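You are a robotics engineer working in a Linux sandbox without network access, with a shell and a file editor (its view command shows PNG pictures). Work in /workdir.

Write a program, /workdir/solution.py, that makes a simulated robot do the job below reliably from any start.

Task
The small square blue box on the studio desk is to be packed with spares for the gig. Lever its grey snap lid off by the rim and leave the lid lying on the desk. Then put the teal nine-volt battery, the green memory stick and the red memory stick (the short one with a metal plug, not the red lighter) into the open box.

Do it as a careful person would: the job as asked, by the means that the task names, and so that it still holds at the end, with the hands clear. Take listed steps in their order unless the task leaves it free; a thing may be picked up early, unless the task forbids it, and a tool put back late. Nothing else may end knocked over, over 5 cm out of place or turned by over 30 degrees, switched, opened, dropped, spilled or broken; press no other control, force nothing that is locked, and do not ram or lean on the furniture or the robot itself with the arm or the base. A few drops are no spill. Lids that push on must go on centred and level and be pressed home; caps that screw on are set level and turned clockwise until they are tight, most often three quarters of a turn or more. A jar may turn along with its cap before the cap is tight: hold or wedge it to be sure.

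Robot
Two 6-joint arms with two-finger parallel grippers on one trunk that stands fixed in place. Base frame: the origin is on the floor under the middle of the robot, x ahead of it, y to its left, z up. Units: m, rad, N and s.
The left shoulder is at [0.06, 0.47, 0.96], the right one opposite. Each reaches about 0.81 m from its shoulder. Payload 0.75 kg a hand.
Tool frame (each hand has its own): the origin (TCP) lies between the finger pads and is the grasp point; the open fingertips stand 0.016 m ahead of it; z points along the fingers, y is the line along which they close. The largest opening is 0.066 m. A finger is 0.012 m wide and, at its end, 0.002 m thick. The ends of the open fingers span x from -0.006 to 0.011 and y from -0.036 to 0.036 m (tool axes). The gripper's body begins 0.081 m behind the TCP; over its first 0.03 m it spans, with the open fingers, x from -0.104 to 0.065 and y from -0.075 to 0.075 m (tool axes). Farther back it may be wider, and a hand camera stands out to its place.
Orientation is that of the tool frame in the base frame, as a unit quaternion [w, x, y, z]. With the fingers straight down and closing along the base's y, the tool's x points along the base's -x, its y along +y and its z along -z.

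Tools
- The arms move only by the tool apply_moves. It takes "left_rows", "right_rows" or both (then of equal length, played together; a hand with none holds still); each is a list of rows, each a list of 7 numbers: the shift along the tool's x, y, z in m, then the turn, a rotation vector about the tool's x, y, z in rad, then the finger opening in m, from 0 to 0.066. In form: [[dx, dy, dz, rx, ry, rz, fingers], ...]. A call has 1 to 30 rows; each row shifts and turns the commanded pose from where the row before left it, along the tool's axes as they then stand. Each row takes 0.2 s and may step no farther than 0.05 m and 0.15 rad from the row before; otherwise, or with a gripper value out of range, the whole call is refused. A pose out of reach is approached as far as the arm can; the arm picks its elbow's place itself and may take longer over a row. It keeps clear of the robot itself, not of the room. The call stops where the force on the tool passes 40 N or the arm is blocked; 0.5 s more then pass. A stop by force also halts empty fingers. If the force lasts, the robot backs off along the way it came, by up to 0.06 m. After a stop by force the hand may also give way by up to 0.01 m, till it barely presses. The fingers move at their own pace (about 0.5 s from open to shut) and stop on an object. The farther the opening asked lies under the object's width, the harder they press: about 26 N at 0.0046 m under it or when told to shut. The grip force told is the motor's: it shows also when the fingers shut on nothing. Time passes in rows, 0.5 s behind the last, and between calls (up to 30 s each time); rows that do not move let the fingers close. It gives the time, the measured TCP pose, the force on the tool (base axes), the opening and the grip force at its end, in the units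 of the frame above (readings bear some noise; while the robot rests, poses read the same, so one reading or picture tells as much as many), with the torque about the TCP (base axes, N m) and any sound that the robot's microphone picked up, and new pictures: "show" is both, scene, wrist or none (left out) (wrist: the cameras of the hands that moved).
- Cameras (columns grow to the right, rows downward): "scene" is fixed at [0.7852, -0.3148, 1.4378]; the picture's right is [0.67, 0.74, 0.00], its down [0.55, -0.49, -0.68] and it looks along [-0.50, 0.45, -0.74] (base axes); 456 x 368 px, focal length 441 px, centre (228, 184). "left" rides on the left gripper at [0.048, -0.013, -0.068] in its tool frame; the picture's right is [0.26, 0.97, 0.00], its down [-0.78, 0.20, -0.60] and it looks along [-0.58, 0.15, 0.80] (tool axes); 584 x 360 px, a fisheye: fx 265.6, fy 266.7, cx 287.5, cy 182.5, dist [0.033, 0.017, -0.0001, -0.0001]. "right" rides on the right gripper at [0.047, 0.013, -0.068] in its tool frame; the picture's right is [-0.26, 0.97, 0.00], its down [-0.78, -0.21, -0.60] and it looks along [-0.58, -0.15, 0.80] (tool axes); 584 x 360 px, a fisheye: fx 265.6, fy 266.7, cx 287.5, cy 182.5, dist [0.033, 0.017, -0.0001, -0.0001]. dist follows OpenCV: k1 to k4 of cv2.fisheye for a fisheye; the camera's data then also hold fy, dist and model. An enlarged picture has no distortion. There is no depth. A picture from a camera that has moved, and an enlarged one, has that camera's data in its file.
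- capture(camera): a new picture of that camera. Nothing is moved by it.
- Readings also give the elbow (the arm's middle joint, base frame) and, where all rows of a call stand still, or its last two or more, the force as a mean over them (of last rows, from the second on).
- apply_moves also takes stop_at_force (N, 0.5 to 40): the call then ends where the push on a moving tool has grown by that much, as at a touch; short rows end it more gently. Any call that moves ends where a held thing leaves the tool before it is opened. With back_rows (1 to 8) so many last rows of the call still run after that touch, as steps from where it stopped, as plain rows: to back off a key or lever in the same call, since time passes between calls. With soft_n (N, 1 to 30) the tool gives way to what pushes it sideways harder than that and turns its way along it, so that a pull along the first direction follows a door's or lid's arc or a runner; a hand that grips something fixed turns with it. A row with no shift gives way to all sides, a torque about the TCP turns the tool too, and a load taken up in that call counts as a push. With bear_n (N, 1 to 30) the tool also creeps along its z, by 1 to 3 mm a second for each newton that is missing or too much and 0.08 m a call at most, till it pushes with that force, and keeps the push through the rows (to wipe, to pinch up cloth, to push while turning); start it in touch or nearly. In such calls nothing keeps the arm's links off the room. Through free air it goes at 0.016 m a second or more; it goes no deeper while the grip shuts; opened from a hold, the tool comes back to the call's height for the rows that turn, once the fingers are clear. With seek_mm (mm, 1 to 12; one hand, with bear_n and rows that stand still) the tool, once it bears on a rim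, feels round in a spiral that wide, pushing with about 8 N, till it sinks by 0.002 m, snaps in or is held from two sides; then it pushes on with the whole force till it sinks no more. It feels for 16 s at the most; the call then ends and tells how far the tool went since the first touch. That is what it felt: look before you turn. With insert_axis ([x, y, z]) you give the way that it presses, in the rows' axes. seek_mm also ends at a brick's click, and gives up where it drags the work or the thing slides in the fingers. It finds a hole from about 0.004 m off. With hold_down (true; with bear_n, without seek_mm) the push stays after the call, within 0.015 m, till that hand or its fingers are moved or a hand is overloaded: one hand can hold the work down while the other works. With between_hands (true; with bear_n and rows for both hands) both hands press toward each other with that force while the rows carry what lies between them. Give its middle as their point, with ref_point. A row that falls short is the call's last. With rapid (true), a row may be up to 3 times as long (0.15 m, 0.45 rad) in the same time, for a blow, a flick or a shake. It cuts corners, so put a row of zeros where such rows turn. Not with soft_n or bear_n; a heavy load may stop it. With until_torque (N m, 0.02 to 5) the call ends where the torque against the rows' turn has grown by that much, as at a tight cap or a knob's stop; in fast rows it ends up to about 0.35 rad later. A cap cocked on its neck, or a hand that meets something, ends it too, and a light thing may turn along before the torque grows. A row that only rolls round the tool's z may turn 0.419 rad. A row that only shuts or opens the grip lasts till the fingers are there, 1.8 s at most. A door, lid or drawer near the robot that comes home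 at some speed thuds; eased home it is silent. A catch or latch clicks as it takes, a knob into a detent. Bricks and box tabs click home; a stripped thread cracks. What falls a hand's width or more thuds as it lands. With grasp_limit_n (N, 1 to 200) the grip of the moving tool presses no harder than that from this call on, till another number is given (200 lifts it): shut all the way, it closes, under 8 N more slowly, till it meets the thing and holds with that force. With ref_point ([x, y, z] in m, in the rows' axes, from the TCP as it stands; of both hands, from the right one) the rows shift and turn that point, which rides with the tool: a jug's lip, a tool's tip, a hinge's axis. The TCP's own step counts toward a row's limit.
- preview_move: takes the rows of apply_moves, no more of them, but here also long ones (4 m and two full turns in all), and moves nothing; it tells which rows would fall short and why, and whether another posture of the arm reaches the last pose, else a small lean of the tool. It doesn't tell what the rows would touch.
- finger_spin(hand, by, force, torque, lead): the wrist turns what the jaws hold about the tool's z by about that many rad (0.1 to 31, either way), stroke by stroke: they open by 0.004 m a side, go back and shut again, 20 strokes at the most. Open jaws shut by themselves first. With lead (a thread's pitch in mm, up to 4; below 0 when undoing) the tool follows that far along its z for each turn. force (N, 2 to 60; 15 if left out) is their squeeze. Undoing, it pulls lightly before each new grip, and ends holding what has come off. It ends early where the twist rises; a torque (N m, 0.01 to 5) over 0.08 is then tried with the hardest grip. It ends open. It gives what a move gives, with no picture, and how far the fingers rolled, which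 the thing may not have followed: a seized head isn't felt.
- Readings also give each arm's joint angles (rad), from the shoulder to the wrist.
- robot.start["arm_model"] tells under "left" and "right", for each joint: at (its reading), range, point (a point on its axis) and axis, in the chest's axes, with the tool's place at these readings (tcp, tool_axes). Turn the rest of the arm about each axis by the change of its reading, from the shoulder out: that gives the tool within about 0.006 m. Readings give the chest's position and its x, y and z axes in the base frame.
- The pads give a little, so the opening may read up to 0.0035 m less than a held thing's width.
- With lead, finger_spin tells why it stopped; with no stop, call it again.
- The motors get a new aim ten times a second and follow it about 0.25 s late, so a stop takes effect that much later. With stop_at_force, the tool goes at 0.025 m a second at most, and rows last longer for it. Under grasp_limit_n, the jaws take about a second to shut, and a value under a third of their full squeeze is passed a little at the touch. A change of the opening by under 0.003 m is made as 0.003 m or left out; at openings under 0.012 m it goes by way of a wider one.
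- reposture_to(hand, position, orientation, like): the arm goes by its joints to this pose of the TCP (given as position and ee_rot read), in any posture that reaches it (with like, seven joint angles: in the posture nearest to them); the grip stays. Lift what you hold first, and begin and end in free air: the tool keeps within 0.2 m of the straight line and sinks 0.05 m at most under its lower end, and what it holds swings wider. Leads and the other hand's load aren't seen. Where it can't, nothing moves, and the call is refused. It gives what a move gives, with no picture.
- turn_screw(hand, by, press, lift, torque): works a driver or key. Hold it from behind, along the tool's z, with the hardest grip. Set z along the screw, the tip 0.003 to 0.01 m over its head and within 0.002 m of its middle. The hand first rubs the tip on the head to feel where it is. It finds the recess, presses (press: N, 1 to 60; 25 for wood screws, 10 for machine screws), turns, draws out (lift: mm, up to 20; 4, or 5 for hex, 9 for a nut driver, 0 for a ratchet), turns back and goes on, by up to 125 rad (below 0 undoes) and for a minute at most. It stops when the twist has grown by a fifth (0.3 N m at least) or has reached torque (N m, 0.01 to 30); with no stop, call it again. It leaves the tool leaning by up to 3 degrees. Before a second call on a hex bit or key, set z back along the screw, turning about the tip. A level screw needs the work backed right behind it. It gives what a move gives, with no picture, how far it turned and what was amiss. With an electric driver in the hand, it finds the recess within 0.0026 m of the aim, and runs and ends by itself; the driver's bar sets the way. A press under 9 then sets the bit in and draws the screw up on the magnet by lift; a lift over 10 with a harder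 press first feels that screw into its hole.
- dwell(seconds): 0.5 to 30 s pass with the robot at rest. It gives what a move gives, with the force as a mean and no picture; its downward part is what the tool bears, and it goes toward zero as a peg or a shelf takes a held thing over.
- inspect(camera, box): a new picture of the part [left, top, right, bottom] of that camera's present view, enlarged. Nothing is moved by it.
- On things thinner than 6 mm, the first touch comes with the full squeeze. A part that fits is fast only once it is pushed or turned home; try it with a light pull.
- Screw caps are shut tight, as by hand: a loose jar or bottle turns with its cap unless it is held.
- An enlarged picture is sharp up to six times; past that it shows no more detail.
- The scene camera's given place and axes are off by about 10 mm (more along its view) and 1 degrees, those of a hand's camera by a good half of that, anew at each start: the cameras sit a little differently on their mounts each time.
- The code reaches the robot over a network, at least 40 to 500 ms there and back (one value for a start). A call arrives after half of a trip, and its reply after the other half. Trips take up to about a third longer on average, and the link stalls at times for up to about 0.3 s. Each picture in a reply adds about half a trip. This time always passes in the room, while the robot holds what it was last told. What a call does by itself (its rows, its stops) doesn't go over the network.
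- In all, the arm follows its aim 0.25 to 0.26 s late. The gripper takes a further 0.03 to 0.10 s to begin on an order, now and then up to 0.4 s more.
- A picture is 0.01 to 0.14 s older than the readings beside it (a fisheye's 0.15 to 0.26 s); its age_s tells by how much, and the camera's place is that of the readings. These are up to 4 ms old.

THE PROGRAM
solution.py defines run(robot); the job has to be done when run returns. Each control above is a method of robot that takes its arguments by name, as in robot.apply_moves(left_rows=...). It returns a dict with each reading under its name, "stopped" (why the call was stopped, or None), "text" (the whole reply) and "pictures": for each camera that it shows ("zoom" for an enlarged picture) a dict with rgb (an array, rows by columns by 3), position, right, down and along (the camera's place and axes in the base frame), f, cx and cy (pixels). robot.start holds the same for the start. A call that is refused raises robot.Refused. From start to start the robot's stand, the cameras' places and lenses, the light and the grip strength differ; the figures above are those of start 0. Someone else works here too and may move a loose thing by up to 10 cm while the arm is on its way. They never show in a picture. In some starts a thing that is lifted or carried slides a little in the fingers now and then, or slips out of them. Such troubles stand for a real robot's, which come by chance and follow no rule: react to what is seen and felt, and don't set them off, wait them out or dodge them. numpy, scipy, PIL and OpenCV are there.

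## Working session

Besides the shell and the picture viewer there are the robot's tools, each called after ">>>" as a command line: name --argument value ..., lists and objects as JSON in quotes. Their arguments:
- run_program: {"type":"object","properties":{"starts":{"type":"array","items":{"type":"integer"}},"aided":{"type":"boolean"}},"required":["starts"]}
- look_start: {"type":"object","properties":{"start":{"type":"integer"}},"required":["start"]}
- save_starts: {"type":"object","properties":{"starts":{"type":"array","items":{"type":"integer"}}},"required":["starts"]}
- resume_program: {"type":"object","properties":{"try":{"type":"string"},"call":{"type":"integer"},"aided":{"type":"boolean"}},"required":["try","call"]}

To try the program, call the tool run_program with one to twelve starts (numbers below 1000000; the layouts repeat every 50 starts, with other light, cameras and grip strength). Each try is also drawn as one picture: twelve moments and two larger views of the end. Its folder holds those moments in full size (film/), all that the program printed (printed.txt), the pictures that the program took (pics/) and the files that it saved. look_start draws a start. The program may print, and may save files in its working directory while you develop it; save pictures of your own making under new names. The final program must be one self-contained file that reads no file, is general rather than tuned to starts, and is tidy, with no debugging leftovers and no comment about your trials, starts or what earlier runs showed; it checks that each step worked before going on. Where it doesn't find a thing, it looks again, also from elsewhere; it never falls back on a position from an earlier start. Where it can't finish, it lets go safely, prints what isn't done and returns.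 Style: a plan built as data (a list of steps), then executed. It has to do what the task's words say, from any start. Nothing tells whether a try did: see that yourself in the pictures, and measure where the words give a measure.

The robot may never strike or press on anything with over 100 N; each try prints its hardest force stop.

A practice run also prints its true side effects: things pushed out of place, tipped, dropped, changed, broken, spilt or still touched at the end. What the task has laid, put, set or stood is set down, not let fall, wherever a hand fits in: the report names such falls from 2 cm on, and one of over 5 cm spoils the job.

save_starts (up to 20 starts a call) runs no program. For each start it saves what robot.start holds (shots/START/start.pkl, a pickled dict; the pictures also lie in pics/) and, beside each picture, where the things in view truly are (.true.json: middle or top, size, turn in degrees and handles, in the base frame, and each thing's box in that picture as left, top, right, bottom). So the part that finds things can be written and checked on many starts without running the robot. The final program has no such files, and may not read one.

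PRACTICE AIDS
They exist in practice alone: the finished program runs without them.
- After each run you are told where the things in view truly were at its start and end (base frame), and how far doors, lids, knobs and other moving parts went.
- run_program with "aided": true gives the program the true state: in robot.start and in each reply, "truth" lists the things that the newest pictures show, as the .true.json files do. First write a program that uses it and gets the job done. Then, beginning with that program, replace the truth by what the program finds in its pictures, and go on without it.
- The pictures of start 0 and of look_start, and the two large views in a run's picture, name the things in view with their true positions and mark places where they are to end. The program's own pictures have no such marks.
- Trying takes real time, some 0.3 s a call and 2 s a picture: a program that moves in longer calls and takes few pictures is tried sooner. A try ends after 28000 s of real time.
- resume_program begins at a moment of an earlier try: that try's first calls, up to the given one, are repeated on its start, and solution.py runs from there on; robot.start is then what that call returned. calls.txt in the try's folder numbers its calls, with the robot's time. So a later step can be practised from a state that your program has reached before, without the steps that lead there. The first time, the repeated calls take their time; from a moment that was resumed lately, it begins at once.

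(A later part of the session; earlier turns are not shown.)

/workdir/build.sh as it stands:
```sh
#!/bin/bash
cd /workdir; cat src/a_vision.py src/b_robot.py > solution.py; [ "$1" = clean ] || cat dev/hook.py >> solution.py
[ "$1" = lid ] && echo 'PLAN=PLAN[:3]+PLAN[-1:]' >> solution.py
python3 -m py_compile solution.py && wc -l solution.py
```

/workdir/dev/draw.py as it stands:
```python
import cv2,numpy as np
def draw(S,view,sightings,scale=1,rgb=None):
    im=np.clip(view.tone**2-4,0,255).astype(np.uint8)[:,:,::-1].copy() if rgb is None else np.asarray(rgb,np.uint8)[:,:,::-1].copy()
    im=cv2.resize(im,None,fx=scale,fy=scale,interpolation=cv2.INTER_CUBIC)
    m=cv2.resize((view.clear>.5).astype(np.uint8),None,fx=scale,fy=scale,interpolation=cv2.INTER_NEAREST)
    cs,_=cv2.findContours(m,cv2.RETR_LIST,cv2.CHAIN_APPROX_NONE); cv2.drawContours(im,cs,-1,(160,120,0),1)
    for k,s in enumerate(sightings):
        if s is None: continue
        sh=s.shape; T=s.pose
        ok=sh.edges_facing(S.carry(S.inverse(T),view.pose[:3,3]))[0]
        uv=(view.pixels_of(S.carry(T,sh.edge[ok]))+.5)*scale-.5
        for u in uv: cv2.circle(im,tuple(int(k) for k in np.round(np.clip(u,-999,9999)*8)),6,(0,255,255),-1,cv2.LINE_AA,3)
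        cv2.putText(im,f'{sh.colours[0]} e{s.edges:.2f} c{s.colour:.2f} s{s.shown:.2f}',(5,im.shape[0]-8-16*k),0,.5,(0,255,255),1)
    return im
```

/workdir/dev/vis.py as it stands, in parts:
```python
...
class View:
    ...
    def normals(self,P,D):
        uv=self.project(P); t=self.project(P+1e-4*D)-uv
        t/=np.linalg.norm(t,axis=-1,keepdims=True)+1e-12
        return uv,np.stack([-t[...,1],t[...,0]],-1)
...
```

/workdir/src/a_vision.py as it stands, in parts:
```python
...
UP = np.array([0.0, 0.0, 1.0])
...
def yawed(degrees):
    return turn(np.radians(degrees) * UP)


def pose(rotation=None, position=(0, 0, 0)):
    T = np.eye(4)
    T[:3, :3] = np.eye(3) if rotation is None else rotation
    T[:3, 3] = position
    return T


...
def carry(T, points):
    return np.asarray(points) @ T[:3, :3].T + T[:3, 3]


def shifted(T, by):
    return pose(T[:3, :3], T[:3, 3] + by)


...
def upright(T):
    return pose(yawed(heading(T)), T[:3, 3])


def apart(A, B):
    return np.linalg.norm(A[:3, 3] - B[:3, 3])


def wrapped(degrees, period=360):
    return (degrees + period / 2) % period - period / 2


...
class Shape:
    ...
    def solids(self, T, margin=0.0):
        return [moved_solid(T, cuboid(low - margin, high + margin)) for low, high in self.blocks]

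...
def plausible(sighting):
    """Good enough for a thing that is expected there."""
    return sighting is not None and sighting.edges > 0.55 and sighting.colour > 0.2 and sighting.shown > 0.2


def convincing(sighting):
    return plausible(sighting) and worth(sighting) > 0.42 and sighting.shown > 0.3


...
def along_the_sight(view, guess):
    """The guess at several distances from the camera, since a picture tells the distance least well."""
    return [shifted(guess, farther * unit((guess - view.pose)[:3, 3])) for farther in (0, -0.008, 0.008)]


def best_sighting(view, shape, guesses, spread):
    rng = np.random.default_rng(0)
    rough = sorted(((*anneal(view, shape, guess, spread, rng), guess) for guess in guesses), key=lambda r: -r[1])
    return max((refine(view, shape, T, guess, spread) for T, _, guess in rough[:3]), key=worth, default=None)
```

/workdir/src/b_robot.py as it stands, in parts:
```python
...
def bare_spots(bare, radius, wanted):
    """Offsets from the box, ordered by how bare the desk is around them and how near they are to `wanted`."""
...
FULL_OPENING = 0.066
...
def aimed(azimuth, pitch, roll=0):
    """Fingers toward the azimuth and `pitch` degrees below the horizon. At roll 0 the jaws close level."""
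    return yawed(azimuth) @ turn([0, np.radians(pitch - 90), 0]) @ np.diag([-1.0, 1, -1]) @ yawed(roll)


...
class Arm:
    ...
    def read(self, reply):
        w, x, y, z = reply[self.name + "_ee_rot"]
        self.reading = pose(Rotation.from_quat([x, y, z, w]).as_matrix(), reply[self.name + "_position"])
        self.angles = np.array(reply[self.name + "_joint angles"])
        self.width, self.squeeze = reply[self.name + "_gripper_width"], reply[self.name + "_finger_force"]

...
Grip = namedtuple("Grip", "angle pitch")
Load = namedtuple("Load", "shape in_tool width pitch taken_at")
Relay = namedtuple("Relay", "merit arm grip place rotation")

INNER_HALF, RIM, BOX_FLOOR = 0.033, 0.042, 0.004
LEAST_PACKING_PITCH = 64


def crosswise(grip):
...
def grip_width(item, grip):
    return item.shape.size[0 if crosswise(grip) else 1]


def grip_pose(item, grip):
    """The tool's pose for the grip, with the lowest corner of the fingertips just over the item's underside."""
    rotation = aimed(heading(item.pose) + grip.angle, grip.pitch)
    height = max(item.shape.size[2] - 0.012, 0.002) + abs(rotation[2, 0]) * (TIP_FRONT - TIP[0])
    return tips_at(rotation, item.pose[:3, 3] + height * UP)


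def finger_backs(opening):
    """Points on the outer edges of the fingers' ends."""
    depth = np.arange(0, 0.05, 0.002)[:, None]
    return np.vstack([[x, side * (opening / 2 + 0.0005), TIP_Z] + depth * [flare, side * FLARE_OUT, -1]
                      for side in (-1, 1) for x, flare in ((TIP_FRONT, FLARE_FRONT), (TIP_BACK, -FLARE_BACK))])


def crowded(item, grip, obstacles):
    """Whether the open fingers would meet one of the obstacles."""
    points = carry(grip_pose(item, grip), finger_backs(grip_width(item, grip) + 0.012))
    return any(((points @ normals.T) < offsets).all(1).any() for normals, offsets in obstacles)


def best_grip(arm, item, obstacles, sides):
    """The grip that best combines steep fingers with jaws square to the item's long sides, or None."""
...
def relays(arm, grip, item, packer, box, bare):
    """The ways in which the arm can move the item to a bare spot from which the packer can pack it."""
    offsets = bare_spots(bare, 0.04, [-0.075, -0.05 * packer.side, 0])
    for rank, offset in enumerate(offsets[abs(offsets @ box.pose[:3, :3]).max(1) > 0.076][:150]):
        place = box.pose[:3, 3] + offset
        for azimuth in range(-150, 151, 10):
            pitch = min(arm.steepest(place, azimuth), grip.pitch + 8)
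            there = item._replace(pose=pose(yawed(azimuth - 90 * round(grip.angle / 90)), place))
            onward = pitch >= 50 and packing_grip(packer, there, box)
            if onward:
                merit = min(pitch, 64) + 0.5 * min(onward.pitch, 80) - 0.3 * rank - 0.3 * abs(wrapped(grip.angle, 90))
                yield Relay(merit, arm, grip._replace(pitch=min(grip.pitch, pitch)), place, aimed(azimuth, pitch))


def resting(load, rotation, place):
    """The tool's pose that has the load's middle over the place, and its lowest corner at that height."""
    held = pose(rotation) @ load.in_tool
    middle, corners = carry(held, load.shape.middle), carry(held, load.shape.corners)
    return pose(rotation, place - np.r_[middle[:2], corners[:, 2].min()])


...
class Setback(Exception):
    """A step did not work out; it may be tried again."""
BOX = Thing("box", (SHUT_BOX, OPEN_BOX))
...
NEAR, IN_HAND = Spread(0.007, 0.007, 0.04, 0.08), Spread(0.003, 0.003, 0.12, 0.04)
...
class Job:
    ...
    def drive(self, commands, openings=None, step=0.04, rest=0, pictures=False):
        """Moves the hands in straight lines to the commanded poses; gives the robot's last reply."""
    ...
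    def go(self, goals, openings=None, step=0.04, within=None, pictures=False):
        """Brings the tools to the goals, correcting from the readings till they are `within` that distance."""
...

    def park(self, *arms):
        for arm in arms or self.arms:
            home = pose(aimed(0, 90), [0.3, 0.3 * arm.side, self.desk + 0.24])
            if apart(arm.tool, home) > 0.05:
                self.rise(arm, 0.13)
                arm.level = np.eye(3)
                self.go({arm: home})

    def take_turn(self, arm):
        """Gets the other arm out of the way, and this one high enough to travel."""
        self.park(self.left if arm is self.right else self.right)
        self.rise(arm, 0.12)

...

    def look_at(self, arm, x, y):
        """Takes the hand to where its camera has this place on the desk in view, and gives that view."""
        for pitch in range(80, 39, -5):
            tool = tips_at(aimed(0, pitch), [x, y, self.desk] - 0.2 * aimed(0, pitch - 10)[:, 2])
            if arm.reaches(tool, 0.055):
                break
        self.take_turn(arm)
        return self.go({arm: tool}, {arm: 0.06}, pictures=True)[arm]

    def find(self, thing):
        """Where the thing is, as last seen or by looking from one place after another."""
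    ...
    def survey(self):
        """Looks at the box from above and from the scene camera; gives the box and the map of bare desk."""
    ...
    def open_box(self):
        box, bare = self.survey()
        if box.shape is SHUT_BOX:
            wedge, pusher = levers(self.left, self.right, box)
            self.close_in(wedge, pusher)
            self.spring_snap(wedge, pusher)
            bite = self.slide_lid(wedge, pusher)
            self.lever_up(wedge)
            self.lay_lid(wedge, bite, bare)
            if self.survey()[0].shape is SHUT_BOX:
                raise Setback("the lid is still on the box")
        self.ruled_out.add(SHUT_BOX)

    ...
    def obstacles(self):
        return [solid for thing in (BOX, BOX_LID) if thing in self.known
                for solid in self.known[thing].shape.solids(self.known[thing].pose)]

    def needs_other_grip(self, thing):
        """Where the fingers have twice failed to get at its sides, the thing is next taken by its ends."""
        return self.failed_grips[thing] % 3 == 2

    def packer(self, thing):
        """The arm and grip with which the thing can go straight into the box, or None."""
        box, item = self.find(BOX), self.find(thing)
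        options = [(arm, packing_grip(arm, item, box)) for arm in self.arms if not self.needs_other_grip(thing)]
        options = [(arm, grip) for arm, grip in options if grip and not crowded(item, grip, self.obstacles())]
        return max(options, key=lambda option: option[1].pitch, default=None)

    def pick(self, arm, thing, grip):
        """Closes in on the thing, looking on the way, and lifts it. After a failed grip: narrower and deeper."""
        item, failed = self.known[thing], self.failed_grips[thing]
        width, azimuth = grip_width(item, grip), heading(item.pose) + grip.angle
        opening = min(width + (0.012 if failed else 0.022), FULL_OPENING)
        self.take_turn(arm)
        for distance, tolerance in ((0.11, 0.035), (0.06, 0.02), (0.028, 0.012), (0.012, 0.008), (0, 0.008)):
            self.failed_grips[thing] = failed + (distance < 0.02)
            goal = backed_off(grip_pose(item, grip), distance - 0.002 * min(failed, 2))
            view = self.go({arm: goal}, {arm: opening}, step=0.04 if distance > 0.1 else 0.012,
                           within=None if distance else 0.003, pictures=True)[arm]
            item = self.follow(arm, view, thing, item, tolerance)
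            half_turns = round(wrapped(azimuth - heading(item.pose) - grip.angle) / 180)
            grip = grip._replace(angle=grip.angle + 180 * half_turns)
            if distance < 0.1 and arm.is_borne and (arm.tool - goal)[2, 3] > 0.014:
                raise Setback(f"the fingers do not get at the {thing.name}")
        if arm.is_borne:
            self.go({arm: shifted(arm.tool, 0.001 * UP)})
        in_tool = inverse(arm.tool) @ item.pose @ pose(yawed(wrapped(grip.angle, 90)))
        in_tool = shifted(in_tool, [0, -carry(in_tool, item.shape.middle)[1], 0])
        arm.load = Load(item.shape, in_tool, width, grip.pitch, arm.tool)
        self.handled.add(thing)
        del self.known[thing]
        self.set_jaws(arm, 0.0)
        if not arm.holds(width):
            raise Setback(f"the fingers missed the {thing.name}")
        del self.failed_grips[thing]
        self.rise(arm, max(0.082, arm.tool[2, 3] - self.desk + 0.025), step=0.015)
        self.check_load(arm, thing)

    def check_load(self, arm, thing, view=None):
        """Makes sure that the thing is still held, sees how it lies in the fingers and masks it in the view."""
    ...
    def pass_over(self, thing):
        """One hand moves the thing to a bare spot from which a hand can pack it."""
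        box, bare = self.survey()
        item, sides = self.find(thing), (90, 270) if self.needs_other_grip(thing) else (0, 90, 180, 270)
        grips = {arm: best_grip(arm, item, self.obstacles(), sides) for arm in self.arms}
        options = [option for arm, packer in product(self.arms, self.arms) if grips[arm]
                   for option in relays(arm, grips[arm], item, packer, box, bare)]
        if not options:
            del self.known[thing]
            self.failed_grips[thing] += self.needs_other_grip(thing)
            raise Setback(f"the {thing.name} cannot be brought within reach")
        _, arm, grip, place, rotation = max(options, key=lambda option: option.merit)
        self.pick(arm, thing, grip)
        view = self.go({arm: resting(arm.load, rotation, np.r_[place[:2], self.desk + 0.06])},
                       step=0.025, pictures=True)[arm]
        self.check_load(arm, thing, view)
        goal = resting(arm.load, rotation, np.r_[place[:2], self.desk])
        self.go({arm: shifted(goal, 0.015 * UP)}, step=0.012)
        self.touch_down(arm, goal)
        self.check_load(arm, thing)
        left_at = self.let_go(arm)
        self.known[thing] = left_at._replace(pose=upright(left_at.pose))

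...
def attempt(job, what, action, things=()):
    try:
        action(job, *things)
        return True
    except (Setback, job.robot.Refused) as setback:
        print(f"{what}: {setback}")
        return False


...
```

```bash
cd /workdir && python3 - <<'E'
p='src/b_robot.py'
s=open(p).read()
def rep(a,b):
    global s
    assert s.count(a)==1,(s.count(a),a)
    s=s.replace(a,b)
rep('''LEAST_PACKING_PITCH = 64
''','''LEAST_PACKING_PITCH = 64
NARROW, WIDE = 0.012, 0.022  # how much wider than the item the jaws stand as they close in
''')
rep('''def crowded(item, grip, obstacles):
    """Whether the open fingers would meet one of the obstacles."""
    points = carry(grip_pose(item, grip), finger_backs(grip_width(item, grip) + 0.012))
    return any(((points @ normals.T) < offsets).all(1).any() for normals, offsets in obstacles)
''','''def crowded(item, grip, obstacles, spare=NARROW, margin=0.0):
    """Whether the open fingers would come within the margin of one of the obstacles."""
    points = carry(grip_pose(item, grip), finger_backs(grip_width(item, grip) + spare))
    return any(((points @ normals.T) < offsets + margin).all(1).any() for normals, offsets in obstacles)
''')
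rep('''    offsets = bare_spots(bare, 0.04, [-0.075, -0.05 * packer.side, 0])
''','''    offsets, walls = bare_spots(bare, 0.04, [-0.075, -0.05 * packer.side, 0]), box.shape.solids(box.pose)
    square = 90 * round(grip.angle / 90)
''')
rep('''pose(yawed(azimuth - 90 * round(grip.angle / 90)), place))''','''pose(yawed(azimuth - square), place))''')
rep('''                merit = min(pitch, 64) + 0.5 * min(onward.pitch, 80) - 0.3 * rank - 0.3 * abs(wrapped(grip.angle, 90))
''','''                tight = any(crowded(there, one, walls, WIDE, 0.01) for one in (onward, Grip(square, pitch)))
                merit = (min(pitch, 64) + 0.5 * min(onward.pitch, 80) - 0.3 * rank - 0.3 * abs(grip.angle - square)
                         - 40 * tight)
''')
rep('''    def park(self, *arms):
''','''    def ease_off(self, arm):
        """Raises the command little by little, till the fingertips just leave what they press on."""
        pressed = arm.reading
        for lead in np.arange(0.002, 0.027, 0.004):
            self.drive({arm: shifted(pressed, lead * UP)}, rest=1)
            if (arm.reading - pressed)[2, 3] > 0.0006:
                break

    def park(self, *arms):
''')
rep('''    def look_at(self, arm, x, y):
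''','''    def glimpse_box(self, view):
        """The box's remembered place, brought up to date if this view happens to show enough of the box."""
        box = self.find(BOX)
        seen = best_sighting(view, box.shape, along_the_sight(view, box.pose), NEAR)
        if convincing(seen) and apart(seen.pose, box.pose) < 0.04:
            self.known[BOX] = seen._replace(pose=upright(seen.pose))
        return self.known[BOX]

    def look_at(self, arm, x, y):
''')
rep('''        opening = min(width + (0.012 if failed else 0.022), FULL_OPENING)
        self.take_turn(arm)
''','''        spare, had_room = NARROW if failed else WIDE, not crowded(item, grip, self.obstacles())
        self.take_turn(arm)
''')
rep('''            view = self.go({arm: goal}, {arm: opening}, step=0.04 if distance > 0.1 else 0.012,
                           within=None if distance else 0.003, pictures=True)[arm]
''','''            view = self.go({arm: goal}, {arm: min(width + spare, FULL_OPENING)}, 0.04 if distance > 0.1 else 0.012,
                           within=None if distance else 0.003, pictures=True)[arm]
''')
rep('''            if distance < 0.1 and arm.is_borne and (arm.tool - goal)[2, 3] > 0.014:
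                raise Setback(f"the fingers do not get at the {thing.name}")
        if arm.is_borne:
            self.go({arm: shifted(arm.tool, 0.001 * UP)})
''','''            if distance > 0.05 and apart(item.pose, self.known[BOX].pose) < 0.13:
                self.glimpse_box(view)
                spare = NARROW if crowded(item, grip, self.obstacles(), WIDE, 0.005) else spare
                if had_room and crowded(item, grip, self.obstacles()):
                    raise Setback(f"there is no room for the fingers beside the {thing.name}")
            if distance < 0.05 and arm.is_borne and (arm.tool - goal)[2, 3] > 0.014:
                raise Setback(f"the fingers do not get at the {thing.name}")
        if (arm.reading - arm.command)[2, 3] > 0.012:
            self.ease_off(arm)
''')
rep('''        _, arm, grip, place, rotation = max(options, key=lambda option: option.merit)
        self.pick(arm, thing, grip)
        view = self.go({arm: resting(arm.load, rotation, np.r_[place[:2], self.desk + 0.06])},
                       step=0.025, pictures=True)[arm]
        self.check_load(arm, thing, view)
        goal = resting(arm.load, rotation, np.r_[place[:2], self.desk])
''','''        _, arm, grip, offset, rotation = max(options, key=lambda option: option.merit)
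        self.pick(arm, thing, grip)
        place = self.known[BOX].pose[:3, 3] + offset
        view = self.go({arm: resting(arm.load, rotation, np.r_[place[:2], self.desk + 0.06])},
                       step=0.025, pictures=True)[arm]
        self.check_load(arm, thing, view)
        place = self.glimpse_box(view).pose[:3, 3] + offset
        goal = resting(arm.load, rotation, np.r_[place[:2], self.desk])
''')
rep('"merit arm grip place rotation"','"merit arm grip offset rotation"')
rep('''min(grip.pitch, pitch)), place, aimed(azimuth, pitch))''','''min(grip.pitch, pitch)), offset, aimed(azimuth, pitch))''')
rep('''        box = self.find(BOX)
        seen = best_sighting(view, box.shape''','''        box = self.known[BOX]
        seen = best_sighting(view, box.shape''')
open(p,'w').write(s)
p='src/a_vision.py'
s=open(p).read()
rep('''    """Good enough for a thing that is expected there."""
    return sighting is not None and sighting.edges > 0.55 and sighting.colour > 0.2 and sighting.shown > 0.2
''','''    """Good enough for a thing that is expected there. Glare may wash out the colour of one whose edges fit well."""
    return (sighting is not None and sighting.edges > 0.55 and sighting.shown > 0.2
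            and sighting.colour > (0.07 if sighting.edges > 0.85 else 0.2))
''')
open(p,'w').write(s)
E
./build.sh clean;  awk 'length>120{print FILENAME":"FNR": "length}' solution.py; sed -n '/    def pick/,/    def check_load/p' src/b_robot.py; sed -i 's/for _n in .survey /for _n in '"'"'ease_off survey /' dev/hook.py; ./build.sh
```

```text
1346 solution.py
    def pick(self, arm, thing, grip):
        """Closes in on the thing, looking on the way, and lifts it. After a failed grip: narrower and deeper."""
        item, failed = self.known[thing], self.failed_grips[thing]
        width, azimuth = grip_width(item, grip), heading(item.pose) + grip.angle
        spare, had_room = NARROW if failed else WIDE, not crowded(item, grip, self.obstacles())
        self.take_turn(arm)
        for distance, tolerance in ((0.11, 0.035), (0.06, 0.02), (0.028, 0.012), (0.012, 0.008), (0, 0.008)):
            self.failed_grips[thing] = failed + (distance < 0.02)
            goal = backed_off(grip_pose(item, grip), distance - 0.002 * min(failed, 2))
            view = self.go({arm: goal}, {arm: min(width + spare, FULL_OPENING)}, 0.04 if distance > 0.1 else 0.012,
                           within=None if distance else 0.003, pictures=True)[arm]
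            item = self.follow(arm, view, thing, item, tolerance)
            half_turns = round(wrapped(azimuth - heading(item.pose) - grip.angle) / 180)
            grip = grip._replace(angle=grip.angle + 180 * half_turns)
            if distance > 0.05 and apart(item.pose, self.known[BOX].pose) < 0.13:
                self.glimpse_box(view)
                spare = NARROW if crowded(item, grip, self.obstacles(), WIDE, 0.005) else spare
                if had_room and crowded(item, grip, self.obstacles()):
                    raise Setback(f"there is no room for the fingers beside the {thing.name}")
            if distance < 0.05 and arm.is_borne and (arm.tool - goal)[2, 3] > 0.014:
                raise Setback(f"the fingers do not get at the {thing.name}")
        if (arm.reading - arm.command)[2, 3] > 0.012:
            self.ease_off(arm)
        in_tool = inverse(arm.tool) @ item.pose @ pose(yawed(wrapped(grip.angle, 90)))
        in_tool = shifted(in_tool, [0, -carry(in_tool, item.shape.middle)[1], 0])
        arm.load = Load(item.shape, in_tool, width, grip.pitch, arm.tool)
        self.handled.add(thing)
        del self.known[thing]
        self.set_jaws(arm, 0.0)
        if not arm.holds(width):
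            raise Setback(f"the fingers missed the {thing.name}")
        del self.failed_grips[thing]
        self.rise(arm, max(0.082, arm.tool[2, 3] - self.desk + 0.025), step=0.015)
        self.check_load(arm, thing)

    def check_load(self, arm, thing, view=None):
1424 solution.py
```

```bash
cd /workdir && python3 - <<'E'
p='src/b_robot.py'
s=open(p).read()
def rep(a,b):
    global s
    assert s.count(a)==1,(s.count(a),a)
    s=s.replace(a,b)
rep("spare, had_room = NARROW if failed else WIDE, not crowded(item, grip, self.obstacles())","spare = NARROW if failed else WIDE")
rep('''                if had_room and crowded(item, grip, self.obstacles()):
''','''                if not failed and crowded(item, grip, self.obstacles()):
                    self.failed_grips[thing] += 1
''')
rep('''        box, bare = self.survey()
        item, sides = self.find(thing), (90, 270) if self.needs_other_grip(thing) else (0, 90, 180, 270)
        grips = {arm: best_grip(arm, item, self.obstacles(), sides) for arm in self.arms}
''','''        item, sides = self.find(thing), (90, 270) if self.needs_other_grip(thing) else (0, 90, 180, 270)
        grips = {arm: best_grip(arm, item, self.obstacles(), sides) for arm in self.arms}
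        box, bare = self.survey()
''')
rep("except (Setback, job.robot.Refused) as setback:","except (Setback, job.robot.Refused, ValueError) as setback:")
open(p,'w').write(s)
E
./build.sh
```

```text
1425 solution.py
```

>>> run_program --starts '[51,50,57,62,68,80]' --aided true

```text
start 51: the program ran to its end; ended at 199 s after 79 calls; force stops 0; side effects: none; picture: runs/076_start51/film.png
truly, at the start (base frame, m): ear plug box middle [0.49, 0.13, 0.771], turned -90.0 degrees; nine volt battery middle [0.53, -0.09, 0.792], turned -90.0 degrees; memory stick middle [0.476, -0.03, 0.787], turned -90.0 degrees; memory stick middle [0.566, -0.02, 0.787], turned -90.0 degrees; ear plug box lid middle [0.49, 0.13, 0.803], turned -90.0 degrees; white adapter lead middle [0.565, 0.077, 0.759]; usb plug middle [0.566, 0.07, 0.754], turned 80.0 degrees; video adapter middle [0.62, 0.165, 0.755], turned 76.0 degrees; laptop lid middle [0.526, -0.141, 0.78], turned to -0.0 degrees (shut 0.0, open 103.0); laptop middle [0.533, -0.141, 0.761], turned -86.0 degrees; jack plug middle [0.622, 0.056, 0.754], turned 13.0 degrees; loose usb cable middle [0.66, 0.181, 0.755]; usb plug middle [0.677, 0.315, 0.754], turned -62.0 degrees; usb plug middle [0.674, 0.031, 0.754], turned 38.0 degrees
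truly, at the end (base frame, m): ear plug box middle [0.48, 0.091, 0.771], turned -91.0 degrees; nine volt battery middle [0.53, -0.09, 0.792], turned -90.0 degrees; memory stick middle [0.476, -0.03, 0.787], turned -90.0 degrees; memory stick middle [0.566, -0.02, 0.787], turned -90.0 degrees; kick fader middle [0.464, -0.448, 0.815], slid to -0.0 (shut 0.0, open 0.08); snare fader middle [0.464, -0.483, 0.815], slid to -0.0 (shut 0.0, open 0.08); first f key middle [0.514, -0.474, 0.856], turned to -0.0 degrees (shut 0.0, open 4.0); ear plug box lid middle [0.468, 0.124, 0.792], turned -116.0 degrees; first g key middle [0.51, -0.498, 0.855], turned to -0.0 degrees (shut 0.0, open 4.0); first f sharp key middle [0.534, -0.486, 0.865], turned to -0.0 degrees (shut 0.0, open 6.0); first a key middle [0.51, -0.52, 0.855], turned to -0.0 degrees (shut 0.0, open 4.0); first g sharp key middle [0.534, -0.509, 0.865], turned to -0.0 degrees (shut 0.0, open 6.0); laptop lid middle [0.526, -0.141, 0.78], turned to -0.0 degrees (shut 0.0, open 103.0); first a sharp key middle [0.534, -0.531, 0.865], turned to -0.0 degrees (shut 0.0, open 6.0); red keyboard octave down button middle [0.625, -0.421, 0.88], slid to -0.0 (shut 0.0, open 0.002); laptop middle [0.533, -0.141, 0.761], turned -86.0 degrees
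truly, parts that move: laptop lid turns from 0 (shut) to 103 (open) degrees: -0 at the start, -0 to -0 on the way, -0 at the end; kick fader slides from 0 (shut) to 80 (open) mm: -0 at the start, -0 to -0 on the way, -0 at the end; snare fader slides from 0 (shut) to 80 (open) mm: -0 at the start, -0 to -0 on the way, -0 at the end; first f key turns from 0 (shut) to 4 (open) degrees: -0 at the start, -0 to -0 on the way, -0 at the end; first f sharp key turns from 0 (shut) to 6 (open) degrees: -0 at the start, -0 to -0 on the way, -0 at the end; first g sharp key turns from 0 (shut) to 6 (open) degrees: -0 at the start, -0 to -0 on the way, -0 at the end; red keyboard cutoff knob turns from 0 (shut) to 270 (open) degrees: 108 at the start, 108 to 108 on the way, 108 at the end; hats fader slides from 0 (shut) to 80 (open) mm: -0 at the start, -0 to -0 on the way, -0 at the end
lever the lid off: the lid's snap did not let go
lever the lid off: the box is not where it was
lever the lid off: the box is not where it was
lever the lid off: the box is not where it was
lever the lid off: the box is not where it was
lever the lid off: the box is not where it was
lever the lid off: the box is not where it was
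lever the lid off: the box is not where it was
Not done: lever the lid off; leave the lid lying on the desk; put the battery into the box; put the green memory stick into the box; put the red memory stick into the box

start 50: the program ran to its end; ended at 391 s after 178 calls; force stops 0; side effects: none; picture: runs/076_start50/film.png
truly, at the start (base frame, m): ear plug box middle [0.49, 0.08, 0.771], turned -90.0 degrees; nine volt battery middle [0.53, -0.14, 0.792], turned -90.0 degrees; memory stick middle [0.476, -0.08, 0.787], turned -90.0 degrees; memory stick middle [0.566, -0.07, 0.787], turned -90.0 degrees; laptop lid middle [0.526, -0.191, 0.78], turned to -0.0 degrees (shut 0.0, open 103.0); ear plug box lid middle [0.49, 0.08, 0.803], turned -90.0 degrees; laptop middle [0.533, -0.191, 0.761], turned -86.0 degrees; white adapter lead middle [0.565, 0.027, 0.759]; usb plug middle [0.566, 0.02, 0.754], turned 80.0 degrees; jack plug middle [0.622, 0.006, 0.754], turned 13.0 degrees; usb plug middle [0.674, -0.019, 0.754], turned 38.0 degrees; video adapter middle [0.62, 0.115, 0.755], turned 76.0 degrees; kick fader middle [0.464, -0.498, 0.815], slid to -0.0 (shut 0.0, open 0.08)
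truly, at the end (base frame, m): ear plug box middle [0.482, 0.077, 0.771], turned -107.0 degrees; nine volt battery middle [0.476, 0.077, 0.762], turned -106.0 degrees; memory stick middle [0.483, 0.075, 0.783], turned -156.0 degrees; memory stick middle [0.483, 0.08, 0.775], turned -148.0 degrees; ear plug box lid middle [0.486, 0.218, 0.761], turned -108.0 degrees; kick fader middle [0.464, -0.498, 0.815], slid to -0.0 (shut 0.0, open 0.08); laptop lid middle [0.526, -0.191, 0.78], turned to -0.0 degrees (shut 0.0, open 103.0); snare fader middle [0.464, -0.533, 0.815], slid to -0.0 (shut 0.0, open 0.08); first f key middle [0.514, -0.524, 0.856], turned to -0.0 degrees (shut 0.0, open 4.0); laptop middle [0.533, -0.191, 0.761], turned -86.0 degrees; first g key middle [0.51, -0.548, 0.855], turned to -0.0 degrees (shut 0.0, open 4.0); first f sharp key middle [0.534, -0.536, 0.865], turned to -0.0 degrees (shut 0.0, open 6.0); hats fader middle [0.464, -0.567, 0.815], slid to -0.0 (shut 0.0, open 0.08); first a key middle [0.51, -0.57, 0.855], turned to -0.0 degrees (shut 0.0, open 4.0); first g sharp key middle [0.534, -0.559, 0.865], turned to -0.0 degrees (shut 0.0, open 6.0); bass fader middle [0.464, -0.602, 0.815], slid to -0.0 (shut 0.0, open 0.08)
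truly, parts that move: laptop lid turns from 0 (shut) to 103 (open) degrees: -0 at the start, -0 to -0 on the way, -0 at the end; kick fader slides from 0 (shut) to 80 (open) mm: -0 at the start, -0 to -0 on the way, -0 at the end; snare fader slides from 0 (shut) to 80 (open) mm: -0 at the start, -0 to -0 on the way, -0 at the end; first f key turns from 0 (shut) to 4 (open) degrees: -0 at the start, -0 to -0 on the way, -0 at the end; first g key turns from 0 (shut) to 4 (open) degrees: -0 at the start, -0 to -0 on the way, -0 at the end; first f sharp key turns from 0 (shut) to 6 (open) degrees: -0 at the start, -0 to -0 on the way, -0 at the end; hats fader slides from 0 (shut) to 80 (open) mm: -0 at the start, -0 to -0 on the way, -0 at the end; first a key turns from 0 (shut) to 4 (open) degrees: -0 at the start, -0 to -0 on the way, -0 at the end
put the battery into the box: the fingers missed the battery
Done.

start 57: the program ran to its end; ended at 391 s after 207 calls; force stops 0; side effects: none; picture: runs/076_start57/film.png
truly, at the start (base frame, m): ear plug box middle [0.49, 0.13, 0.771], turned -90.0 degrees; nine volt battery middle [0.53, -0.09, 0.792], turned -90.0 degrees; memory stick middle [0.476, -0.03, 0.787], turned -90.0 degrees; memory stick middle [0.566, -0.02, 0.787], turned -90.0 degrees; laptop lid middle [0.526, -0.141, 0.78], turned to -0.0 degrees (shut 0.0, open 103.0); laptop middle [0.533, -0.141, 0.761], turned -86.0 degrees; ear plug box lid middle [0.49, 0.13, 0.803], turned -90.0 degrees; white adapter lead middle [0.565, 0.077, 0.759]; usb plug middle [0.566, 0.07, 0.754], turned 80.0 degrees; jack plug middle [0.622, 0.056, 0.754], turned 13.0 degrees; kick fader middle [0.464, -0.448, 0.815], slid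 to -0.0 (shut 0.0, open 0.08); usb plug middle [0.674, 0.031, 0.754], turned 38.0 degrees; first f key middle [0.514, -0.474, 0.856], turned to -0.0 degrees (shut 0.0, open 4.0)
truly, at the end (base frame, m): ear plug box middle [0.482, 0.127, 0.771], turned -106.0 degrees; nine volt battery middle [0.483, 0.126, 0.762], turned -105.0 degrees; memory stick middle [0.483, 0.127, 0.783], turned -145.0 degrees; memory stick middle [0.485, 0.127, 0.775], turned -143.0 degrees; kick fader middle [0.464, -0.448, 0.815], slid to -0.0 (shut 0.0, open 0.08); ear plug box lid middle [0.486, 0.267, 0.761], turned -110.0 degrees; snare fader middle [0.464, -0.483, 0.815], slid to -0.0 (shut 0.0, open 0.08); hats fader middle [0.464, -0.517, 0.815], slid to -0.0 (shut 0.0, open 0.08); laptop lid middle [0.526, -0.141, 0.78], turned to -0.0 degrees (shut 0.0, open 103.0); bass fader middle [0.464, -0.552, 0.815], slid to -0.0 (shut 0.0, open 0.08); laptop middle [0.533, -0.141, 0.761], turned -86.0 degrees; red keyboard octave down button middle [0.625, -0.421, 0.88], slid to -0.0 (shut 0.0, open 0.002); keys fader middle [0.464, -0.586, 0.815], slid to -0.0 (shut 0.0, open 0.08); guitar fader middle [0.464, -0.621, 0.815], slid to -0.0 (shut 0.0, open 0.08); white adapter lead middle [0.565, 0.077, 0.759]; video adapter middle [0.62, 0.165, 0.755], turned 76.0 degrees
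truly, parts that move: laptop lid turns from 0 (shut) to 103 (open) degrees: -0 at the start, -0 to -0 on the way, -0 at the end; kick fader slides from 0 (shut) to 80 (open) mm: -0 at the start, -0 to -0 on the way, -0 at the end; first f key turns from 0 (shut) to 4 (open) degrees: -0 at the start, -0 to -0 on the way, -0 at the end; snare fader slides from 0 (shut) to 80 (open) mm: -0 at the start, -0 to -0 on the way, -0 at the end; first g key turns from 0 (shut) to 4 (open) degrees: -0 at the start, -0 to -0 on the way, -0 at the end; hats fader slides from 0 (shut) to 80 (open) mm: -0 at the start, -0 to -0 on the way, -0 at the end; first a key turns from 0 (shut) to 4 (open) degrees: -0 at the start, -0 to -0 on the way, -0 at the end; first g sharp key turns from 0 (shut) to 6 (open) degrees: -0 at the start, -0 to -0 on the way, -0 at the end
put the battery into the box: stopped in row 7 (left hand): the held thing left the tool; the commanded pose is now the measured one
put the green memory stick into the box: the green memory stick cannot be brought within reach
put the green memory stick into the box: the green memory stick has moved
put the green memory stick into the box: the green memory stick has moved
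Done.

start 62: the program ran to its end; ended at 307 s after 161 calls; force stops 0; side effects: none; picture: runs/076_start62/film.png
truly, at the start (base frame, m): ear plug box middle [0.49, 0.08, 0.771], turned -90.0 degrees; nine volt battery middle [0.53, -0.14, 0.792], turned -90.0 degrees; memory stick middle [0.476, -0.08, 0.787], turned -90.0 degrees; memory stick middle [0.566, -0.07, 0.787], turned -90.0 degrees; ear plug box lid middle [0.49, 0.08, 0.803], turned -90.0 degrees; laptop lid middle [0.526, -0.191, 0.78], turned to -0.0 degrees (shut 0.0, open 103.0); laptop middle [0.533, -0.191, 0.761], turned -86.0 degrees; white adapter lead middle [0.565, 0.027, 0.759]; usb plug middle [0.566, 0.02, 0.754], turned 80.0 degrees; video adapter middle [0.62, 0.115, 0.755], turned 76.0 degrees; jack plug middle [0.622, 0.006, 0.754], turned 13.0 degrees; loose usb cable middle [0.659, 0.132, 0.755]
truly, at the end (base frame, m): ear plug box middle [0.49, 0.083, 0.771], turned -87.0 degrees; nine volt battery middle [0.488, 0.085, 0.762], turned 177.0 degrees; memory stick middle [0.493, 0.084, 0.783], turned -130.0 degrees; memory stick middle [0.489, 0.083, 0.775], turned -127.0 degrees; ear plug box lid middle [0.49, 0.208, 0.761], turned -93.0 degrees; laptop lid middle [0.526, -0.191, 0.78], turned to -0.0 degrees (shut 0.0, open 103.0); first f key middle [0.514, -0.524, 0.856], turned to -0.0 degrees (shut 0.0, open 4.0); laptop middle [0.533, -0.191, 0.761], turned -86.0 degrees; first g key middle [0.51, -0.548, 0.855], turned to -0.0 degrees (shut 0.0, open 4.0); first f sharp key middle [0.534, -0.536, 0.865], turned to -0.0 degrees (shut 0.0, open 6.0); first g sharp key middle [0.534, -0.559, 0.865], turned to -0.0 degrees (shut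 0.0, open 6.0); first a sharp key middle [0.534, -0.581, 0.865], turned to -0.0 degrees (shut 0.0, open 6.0); first b key middle [0.515, -0.594, 0.856], turned to -0.0 degrees (shut 0.0, open 4.0); second c key middle [0.515, -0.614, 0.856], turned to -0.0 degrees (shut 0.0, open 4.0); video adapter middle [0.62, 0.115, 0.755], turned 76.0 degrees; usb plug middle [0.677, 0.266, 0.754], turned -62.0 degrees
truly, parts that move: laptop lid turns from 0 (shut) to 103 (open) degrees: -0 at the start, -0 to -0 on the way, -0 at the end; kick fader slides from 0 (shut) to 80 (open) mm: -0 at the start, -0 to -0 on the way, -0 at the end; snare fader slides from 0 (shut) to 80 (open) mm: -0 at the start, -0 to -0 on the way, -0 at the end; hats fader slides from 0 (shut) to 80 (open) mm: -0 at the start, -0 to -0 on the way, -0 at the end; bass fader slides from 0 (shut) to 80 (open) mm: -0 at the start, -0 to -0 on the way, -0 at the end; red keyboard octave down button slides from 0 (shut) to 2 (open) mm: -0 at the start, -0 to -0 on the way, -0 at the end; red keyboard arp button slides from 0 (shut) to 2 (open) mm: -0 at the start, -0 to -0 on the way, -0 at the end; keys fader slides from 0 (shut) to 80 (open) mm: -0 at the start, -0 to -0 on the way, -0 at the end
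put the battery into the box: the battery has moved
Done.

start 68: the program ran to its end; ended at 306 s after 163 calls; force stops 0; side effects: none; picture: runs/076_start68/film.png
truly, at the start (base frame, m): ear plug box middle [0.49, 0.08, 0.771], turned -90.0 degrees; nine volt battery middle [0.53, -0.14, 0.792], turned -90.0 degrees; memory stick middle [0.476, -0.08, 0.787], turned -90.0 degrees; memory stick middle [0.566, -0.07, 0.787], turned -90.0 degrees; ear plug box lid middle [0.49, 0.08, 0.803], turned -90.0 degrees; laptop lid middle [0.526, -0.191, 0.78], turned to -0.0 degrees (shut 0.0, open 103.0); laptop middle [0.533, -0.191, 0.761], turned -86.0 degrees; white adapter lead middle [0.565, 0.027, 0.759]; usb plug middle [0.566, 0.02, 0.754], turned 80.0 degrees; jack plug middle [0.622, 0.006, 0.754], turned 13.0 degrees; video adapter middle [0.62, 0.115, 0.755], turned 76.0 degrees; usb plug middle [0.674, -0.019, 0.754], turned 38.0 degrees; loose usb cable middle [0.66, 0.131, 0.755]; kick fader middle [0.464, -0.498, 0.815], slid to -0.0 (shut 0.0, open 0.08)
truly, at the end (base frame, m): ear plug box middle [0.487, 0.073, 0.771], turned -91.0 degrees; nine volt battery middle [0.488, 0.075, 0.762], turned 88.0 degrees; memory stick middle [0.488, 0.073, 0.783], turned -141.0 degrees; memory stick middle [0.487, 0.073, 0.775], turned -131.0 degrees; ear plug box lid middle [0.487, 0.209, 0.761], turned -101.0 degrees; laptop lid middle [0.526, -0.191, 0.78], turned to -0.0 degrees (shut 0.0, open 103.0); first f key middle [0.514, -0.524, 0.856], turned to -0.0 degrees (shut 0.0, open 4.0); laptop middle [0.533, -0.191, 0.761], turned -86.0 degrees; first g key middle [0.51, -0.548, 0.855], turned to -0.0 degrees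 (shut 0.0, open 4.0); first f sharp key middle [0.534, -0.536, 0.865], turned to -0.0 degrees (shut 0.0, open 6.0); first a key middle [0.51, -0.57, 0.855], turned to -0.0 degrees (shut 0.0, open 4.0); first g sharp key middle [0.534, -0.559, 0.865], turned to -0.0 degrees (shut 0.0, open 6.0); first a sharp key middle [0.534, -0.581, 0.865], turned to -0.0 degrees (shut 0.0, open 6.0); first b key middle [0.515, -0.594, 0.856], turned to -0.0 degrees (shut 0.0, open 4.0); second c key middle [0.515, -0.614, 0.856], turned to -0.0 degrees (shut 0.0, open 4.0); keys fader middle [0.464, -0.636, 0.815], slid to -0.0 (shut 0.0, open 0.08)
truly, parts that move: laptop lid turns from 0 (shut) to 103 (open) degrees: -0 at the start, -0 to -0 on the way, -0 at the end; kick fader slides from 0 (shut) to 80 (open) mm: -0 at the start, -0 to -0 on the way, -0 at the end; snare fader slides from 0 (shut) to 80 (open) mm: -0 at the start, -0 to -0 on the way, -0 at the end; hats fader slides from 0 (shut) to 80 (open) mm: -0 at the start, -0 to -0 on the way, -0 at the end; red keyboard octave down button slides from 0 (shut) to 2 (open) mm: -0 at the start, -0 to -0 on the way, -0 at the end; bass fader slides from 0 (shut) to 80 (open) mm: -0 at the start, -0 to -0 on the way, -0 at the end; keys fader slides from 0 (shut) to 80 (open) mm: -0 at the start, -0 to -0 on the way, -0 at the end; second d key turns from 0 (shut) to 4 (open) degrees: -0 at the start, -0 to -0 on the way, -0 at the end
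put the battery into the box: the battery is not where it was
put the battery into the box: stopped in row 7 (right hand): the held thing left the tool; the commanded pose is now the measured one
Done.

start 80: the program ran to its end; ended at 277 s after 165 calls; force stops 0; side effects: none; picture: runs/076_start80/film.png
truly, at the start (base frame, m): ear plug box middle [0.49, 0.13, 0.771], turned -90.0 degrees; nine volt battery middle [0.53, -0.09, 0.792], turned -90.0 degrees; memory stick middle [0.476, -0.03, 0.787], turned -90.0 degrees; memory stick middle [0.566, -0.02, 0.787], turned -90.0 degrees; laptop lid middle [0.526, -0.141, 0.78], turned to -0.0 degrees (shut 0.0, open 103.0); laptop middle [0.533, -0.141, 0.761], turned -86.0 degrees; ear plug box lid middle [0.49, 0.13, 0.803], turned -90.0 degrees; white adapter lead middle [0.565, 0.077, 0.759]; usb plug middle [0.566, 0.07, 0.754], turned 80.0 degrees; kick fader middle [0.464, -0.448, 0.815], slid to -0.0 (shut 0.0, open 0.08); jack plug middle [0.622, 0.056, 0.754], turned 13.0 degrees; first f key middle [0.514, -0.474, 0.856], turned to -0.0 degrees (shut 0.0, open 4.0); snare fader middle [0.464, -0.483, 0.815], slid to -0.0 (shut 0.0, open 0.08); video adapter middle [0.62, 0.165, 0.755], turned 76.0 degrees; first f sharp key middle [0.534, -0.486, 0.865], turned to -0.0 degrees (shut 0.0, open 6.0)
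truly, at the end (base frame, m): ear plug box middle [0.489, 0.132, 0.771], turned -90.0 degrees; nine volt battery middle [0.485, 0.134, 0.762], turned -90.0 degrees; memory stick middle [0.486, 0.132, 0.783], turned -129.0 degrees; memory stick middle [0.49, 0.133, 0.775], turned -128.0 degrees; kick fader middle [0.464, -0.448, 0.815], slid to -0.0 (shut 0.0, open 0.08); ear plug box lid middle [0.501, 0.259, 0.761], turned -104.0 degrees; snare fader middle [0.464, -0.483, 0.815], slid to -0.0 (shut 0.0, open 0.08); first f key middle [0.514, -0.474, 0.856], turned to -0.0 degrees (shut 0.0, open 4.0); first g key middle [0.51, -0.498, 0.855], turned to -0.0 degrees (shut 0.0, open 4.0); hats fader middle [0.464, -0.517, 0.815], slid to -0.0 (shut 0.0, open 0.08); first f sharp key middle [0.534, -0.486, 0.865], turned to -0.0 degrees (shut 0.0, open 6.0); first a key middle [0.51, -0.52, 0.855], turned to -0.0 degrees (shut 0.0, open 4.0); first g sharp key middle [0.534, -0.509, 0.865], turned to -0.0 degrees (shut 0.0, open 6.0); laptop lid middle [0.526, -0.141, 0.78], turned to -0.0 degrees (shut 0.0, open 103.0); bass fader middle [0.464, -0.552, 0.815], slid to -0.0 (shut 0.0, open 0.08); first b key middle [0.515, -0.544, 0.856], turned to -0.0 degrees (shut 0.0, open 4.0)
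truly, parts that move: laptop lid turns from 0 (shut) to 103 (open) degrees: -0 at the start, -0 to -0 on the way, -0 at the end; kick fader slides from 0 (shut) to 80 (open) mm: -0 at the start, -0 to -0 on the way, -0 at the end; first f key turns from 0 (shut) to 4 (open) degrees: -0 at the start, -0 to -0 on the way, -0 at the end; snare fader slides from 0 (shut) to 80 (open) mm: -0 at the start, -0 to -0 on the way, -0 at the end; first f sharp key turns from 0 (shut) to 6 (open) degrees: -0 at the start, -0 to -0 on the way, -0 at the end; hats fader slides from 0 (shut) to 80 (open) mm: -0 at the start, -0 to -0 on the way, -0 at the end; first g sharp key turns from 0 (shut) to 6 (open) degrees: -0 at the start, -0 to -0 on the way, -0 at the end; first a sharp key turns from 0 (shut) to 6 (open) degrees: -0 at the start, -0 to -0 on the way, -0 at the end
put the green memory stick into the box: the green memory stick cannot be brought within reach
Done.
```

```bash
cd /workdir && ls && wc -l src/*.py && ls runs 2>/dev/null | tail -20; cat build.sh; cat dev/tr.sh
```

```text
__pycache__
build.sh
dev
pics
runs
shots
solution.py
src
start0
viz
  480 src/a_vision.py
  867 src/b_robot.py
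 1347 total
074_start42
074_start43
074_start44
074_start45
074_start46
074_start47
075_start48
075_start49
075_start50
075_start51
075_start55
075_start56
075_start57
075_start62
076_start50
076_start51
076_start57
076_start62
076_start68
076_start80
#!/bin/bash
cd /workdir; cat src/a_vision.py src/b_robot.py > solution.py; [ "$1" = clean ] || cat dev/hook.py >> solution.py
[ "$1" = lid ] && echo 'PLAN=PLAN[:3]+PLAN[-1:]' >> solution.py
python3 -m py_compile solution.py && wc -l solution.py
#!/bin/bash
# tr.sh RUN from to width : compact trace
f=$(ls -d /workdir/runs/$1*|head -1)/trace.txt
awk -v a=${2:-0} -v b=${3:-9999} '{n=substr($1,2)+0} n>=a&&n<=b' $f | sed -e 's/  */ /g' -e 's/\[ /[/g' -e 's/ \]/]/g' -e 's/, /,/g' | awk '{ if ($2=="err") {$1=""; printf "%s", $0} else if ($2=="TRUE") {$1="";$2=""; printf "\n  T%s", $0} else printf "\n%s",$0 } END{print ""}' | sed -E 's/^\[[0-9]+\] v([0-9]+_[0-9]+)_/ v\1 /' | cut -c1-${4:-200}
```

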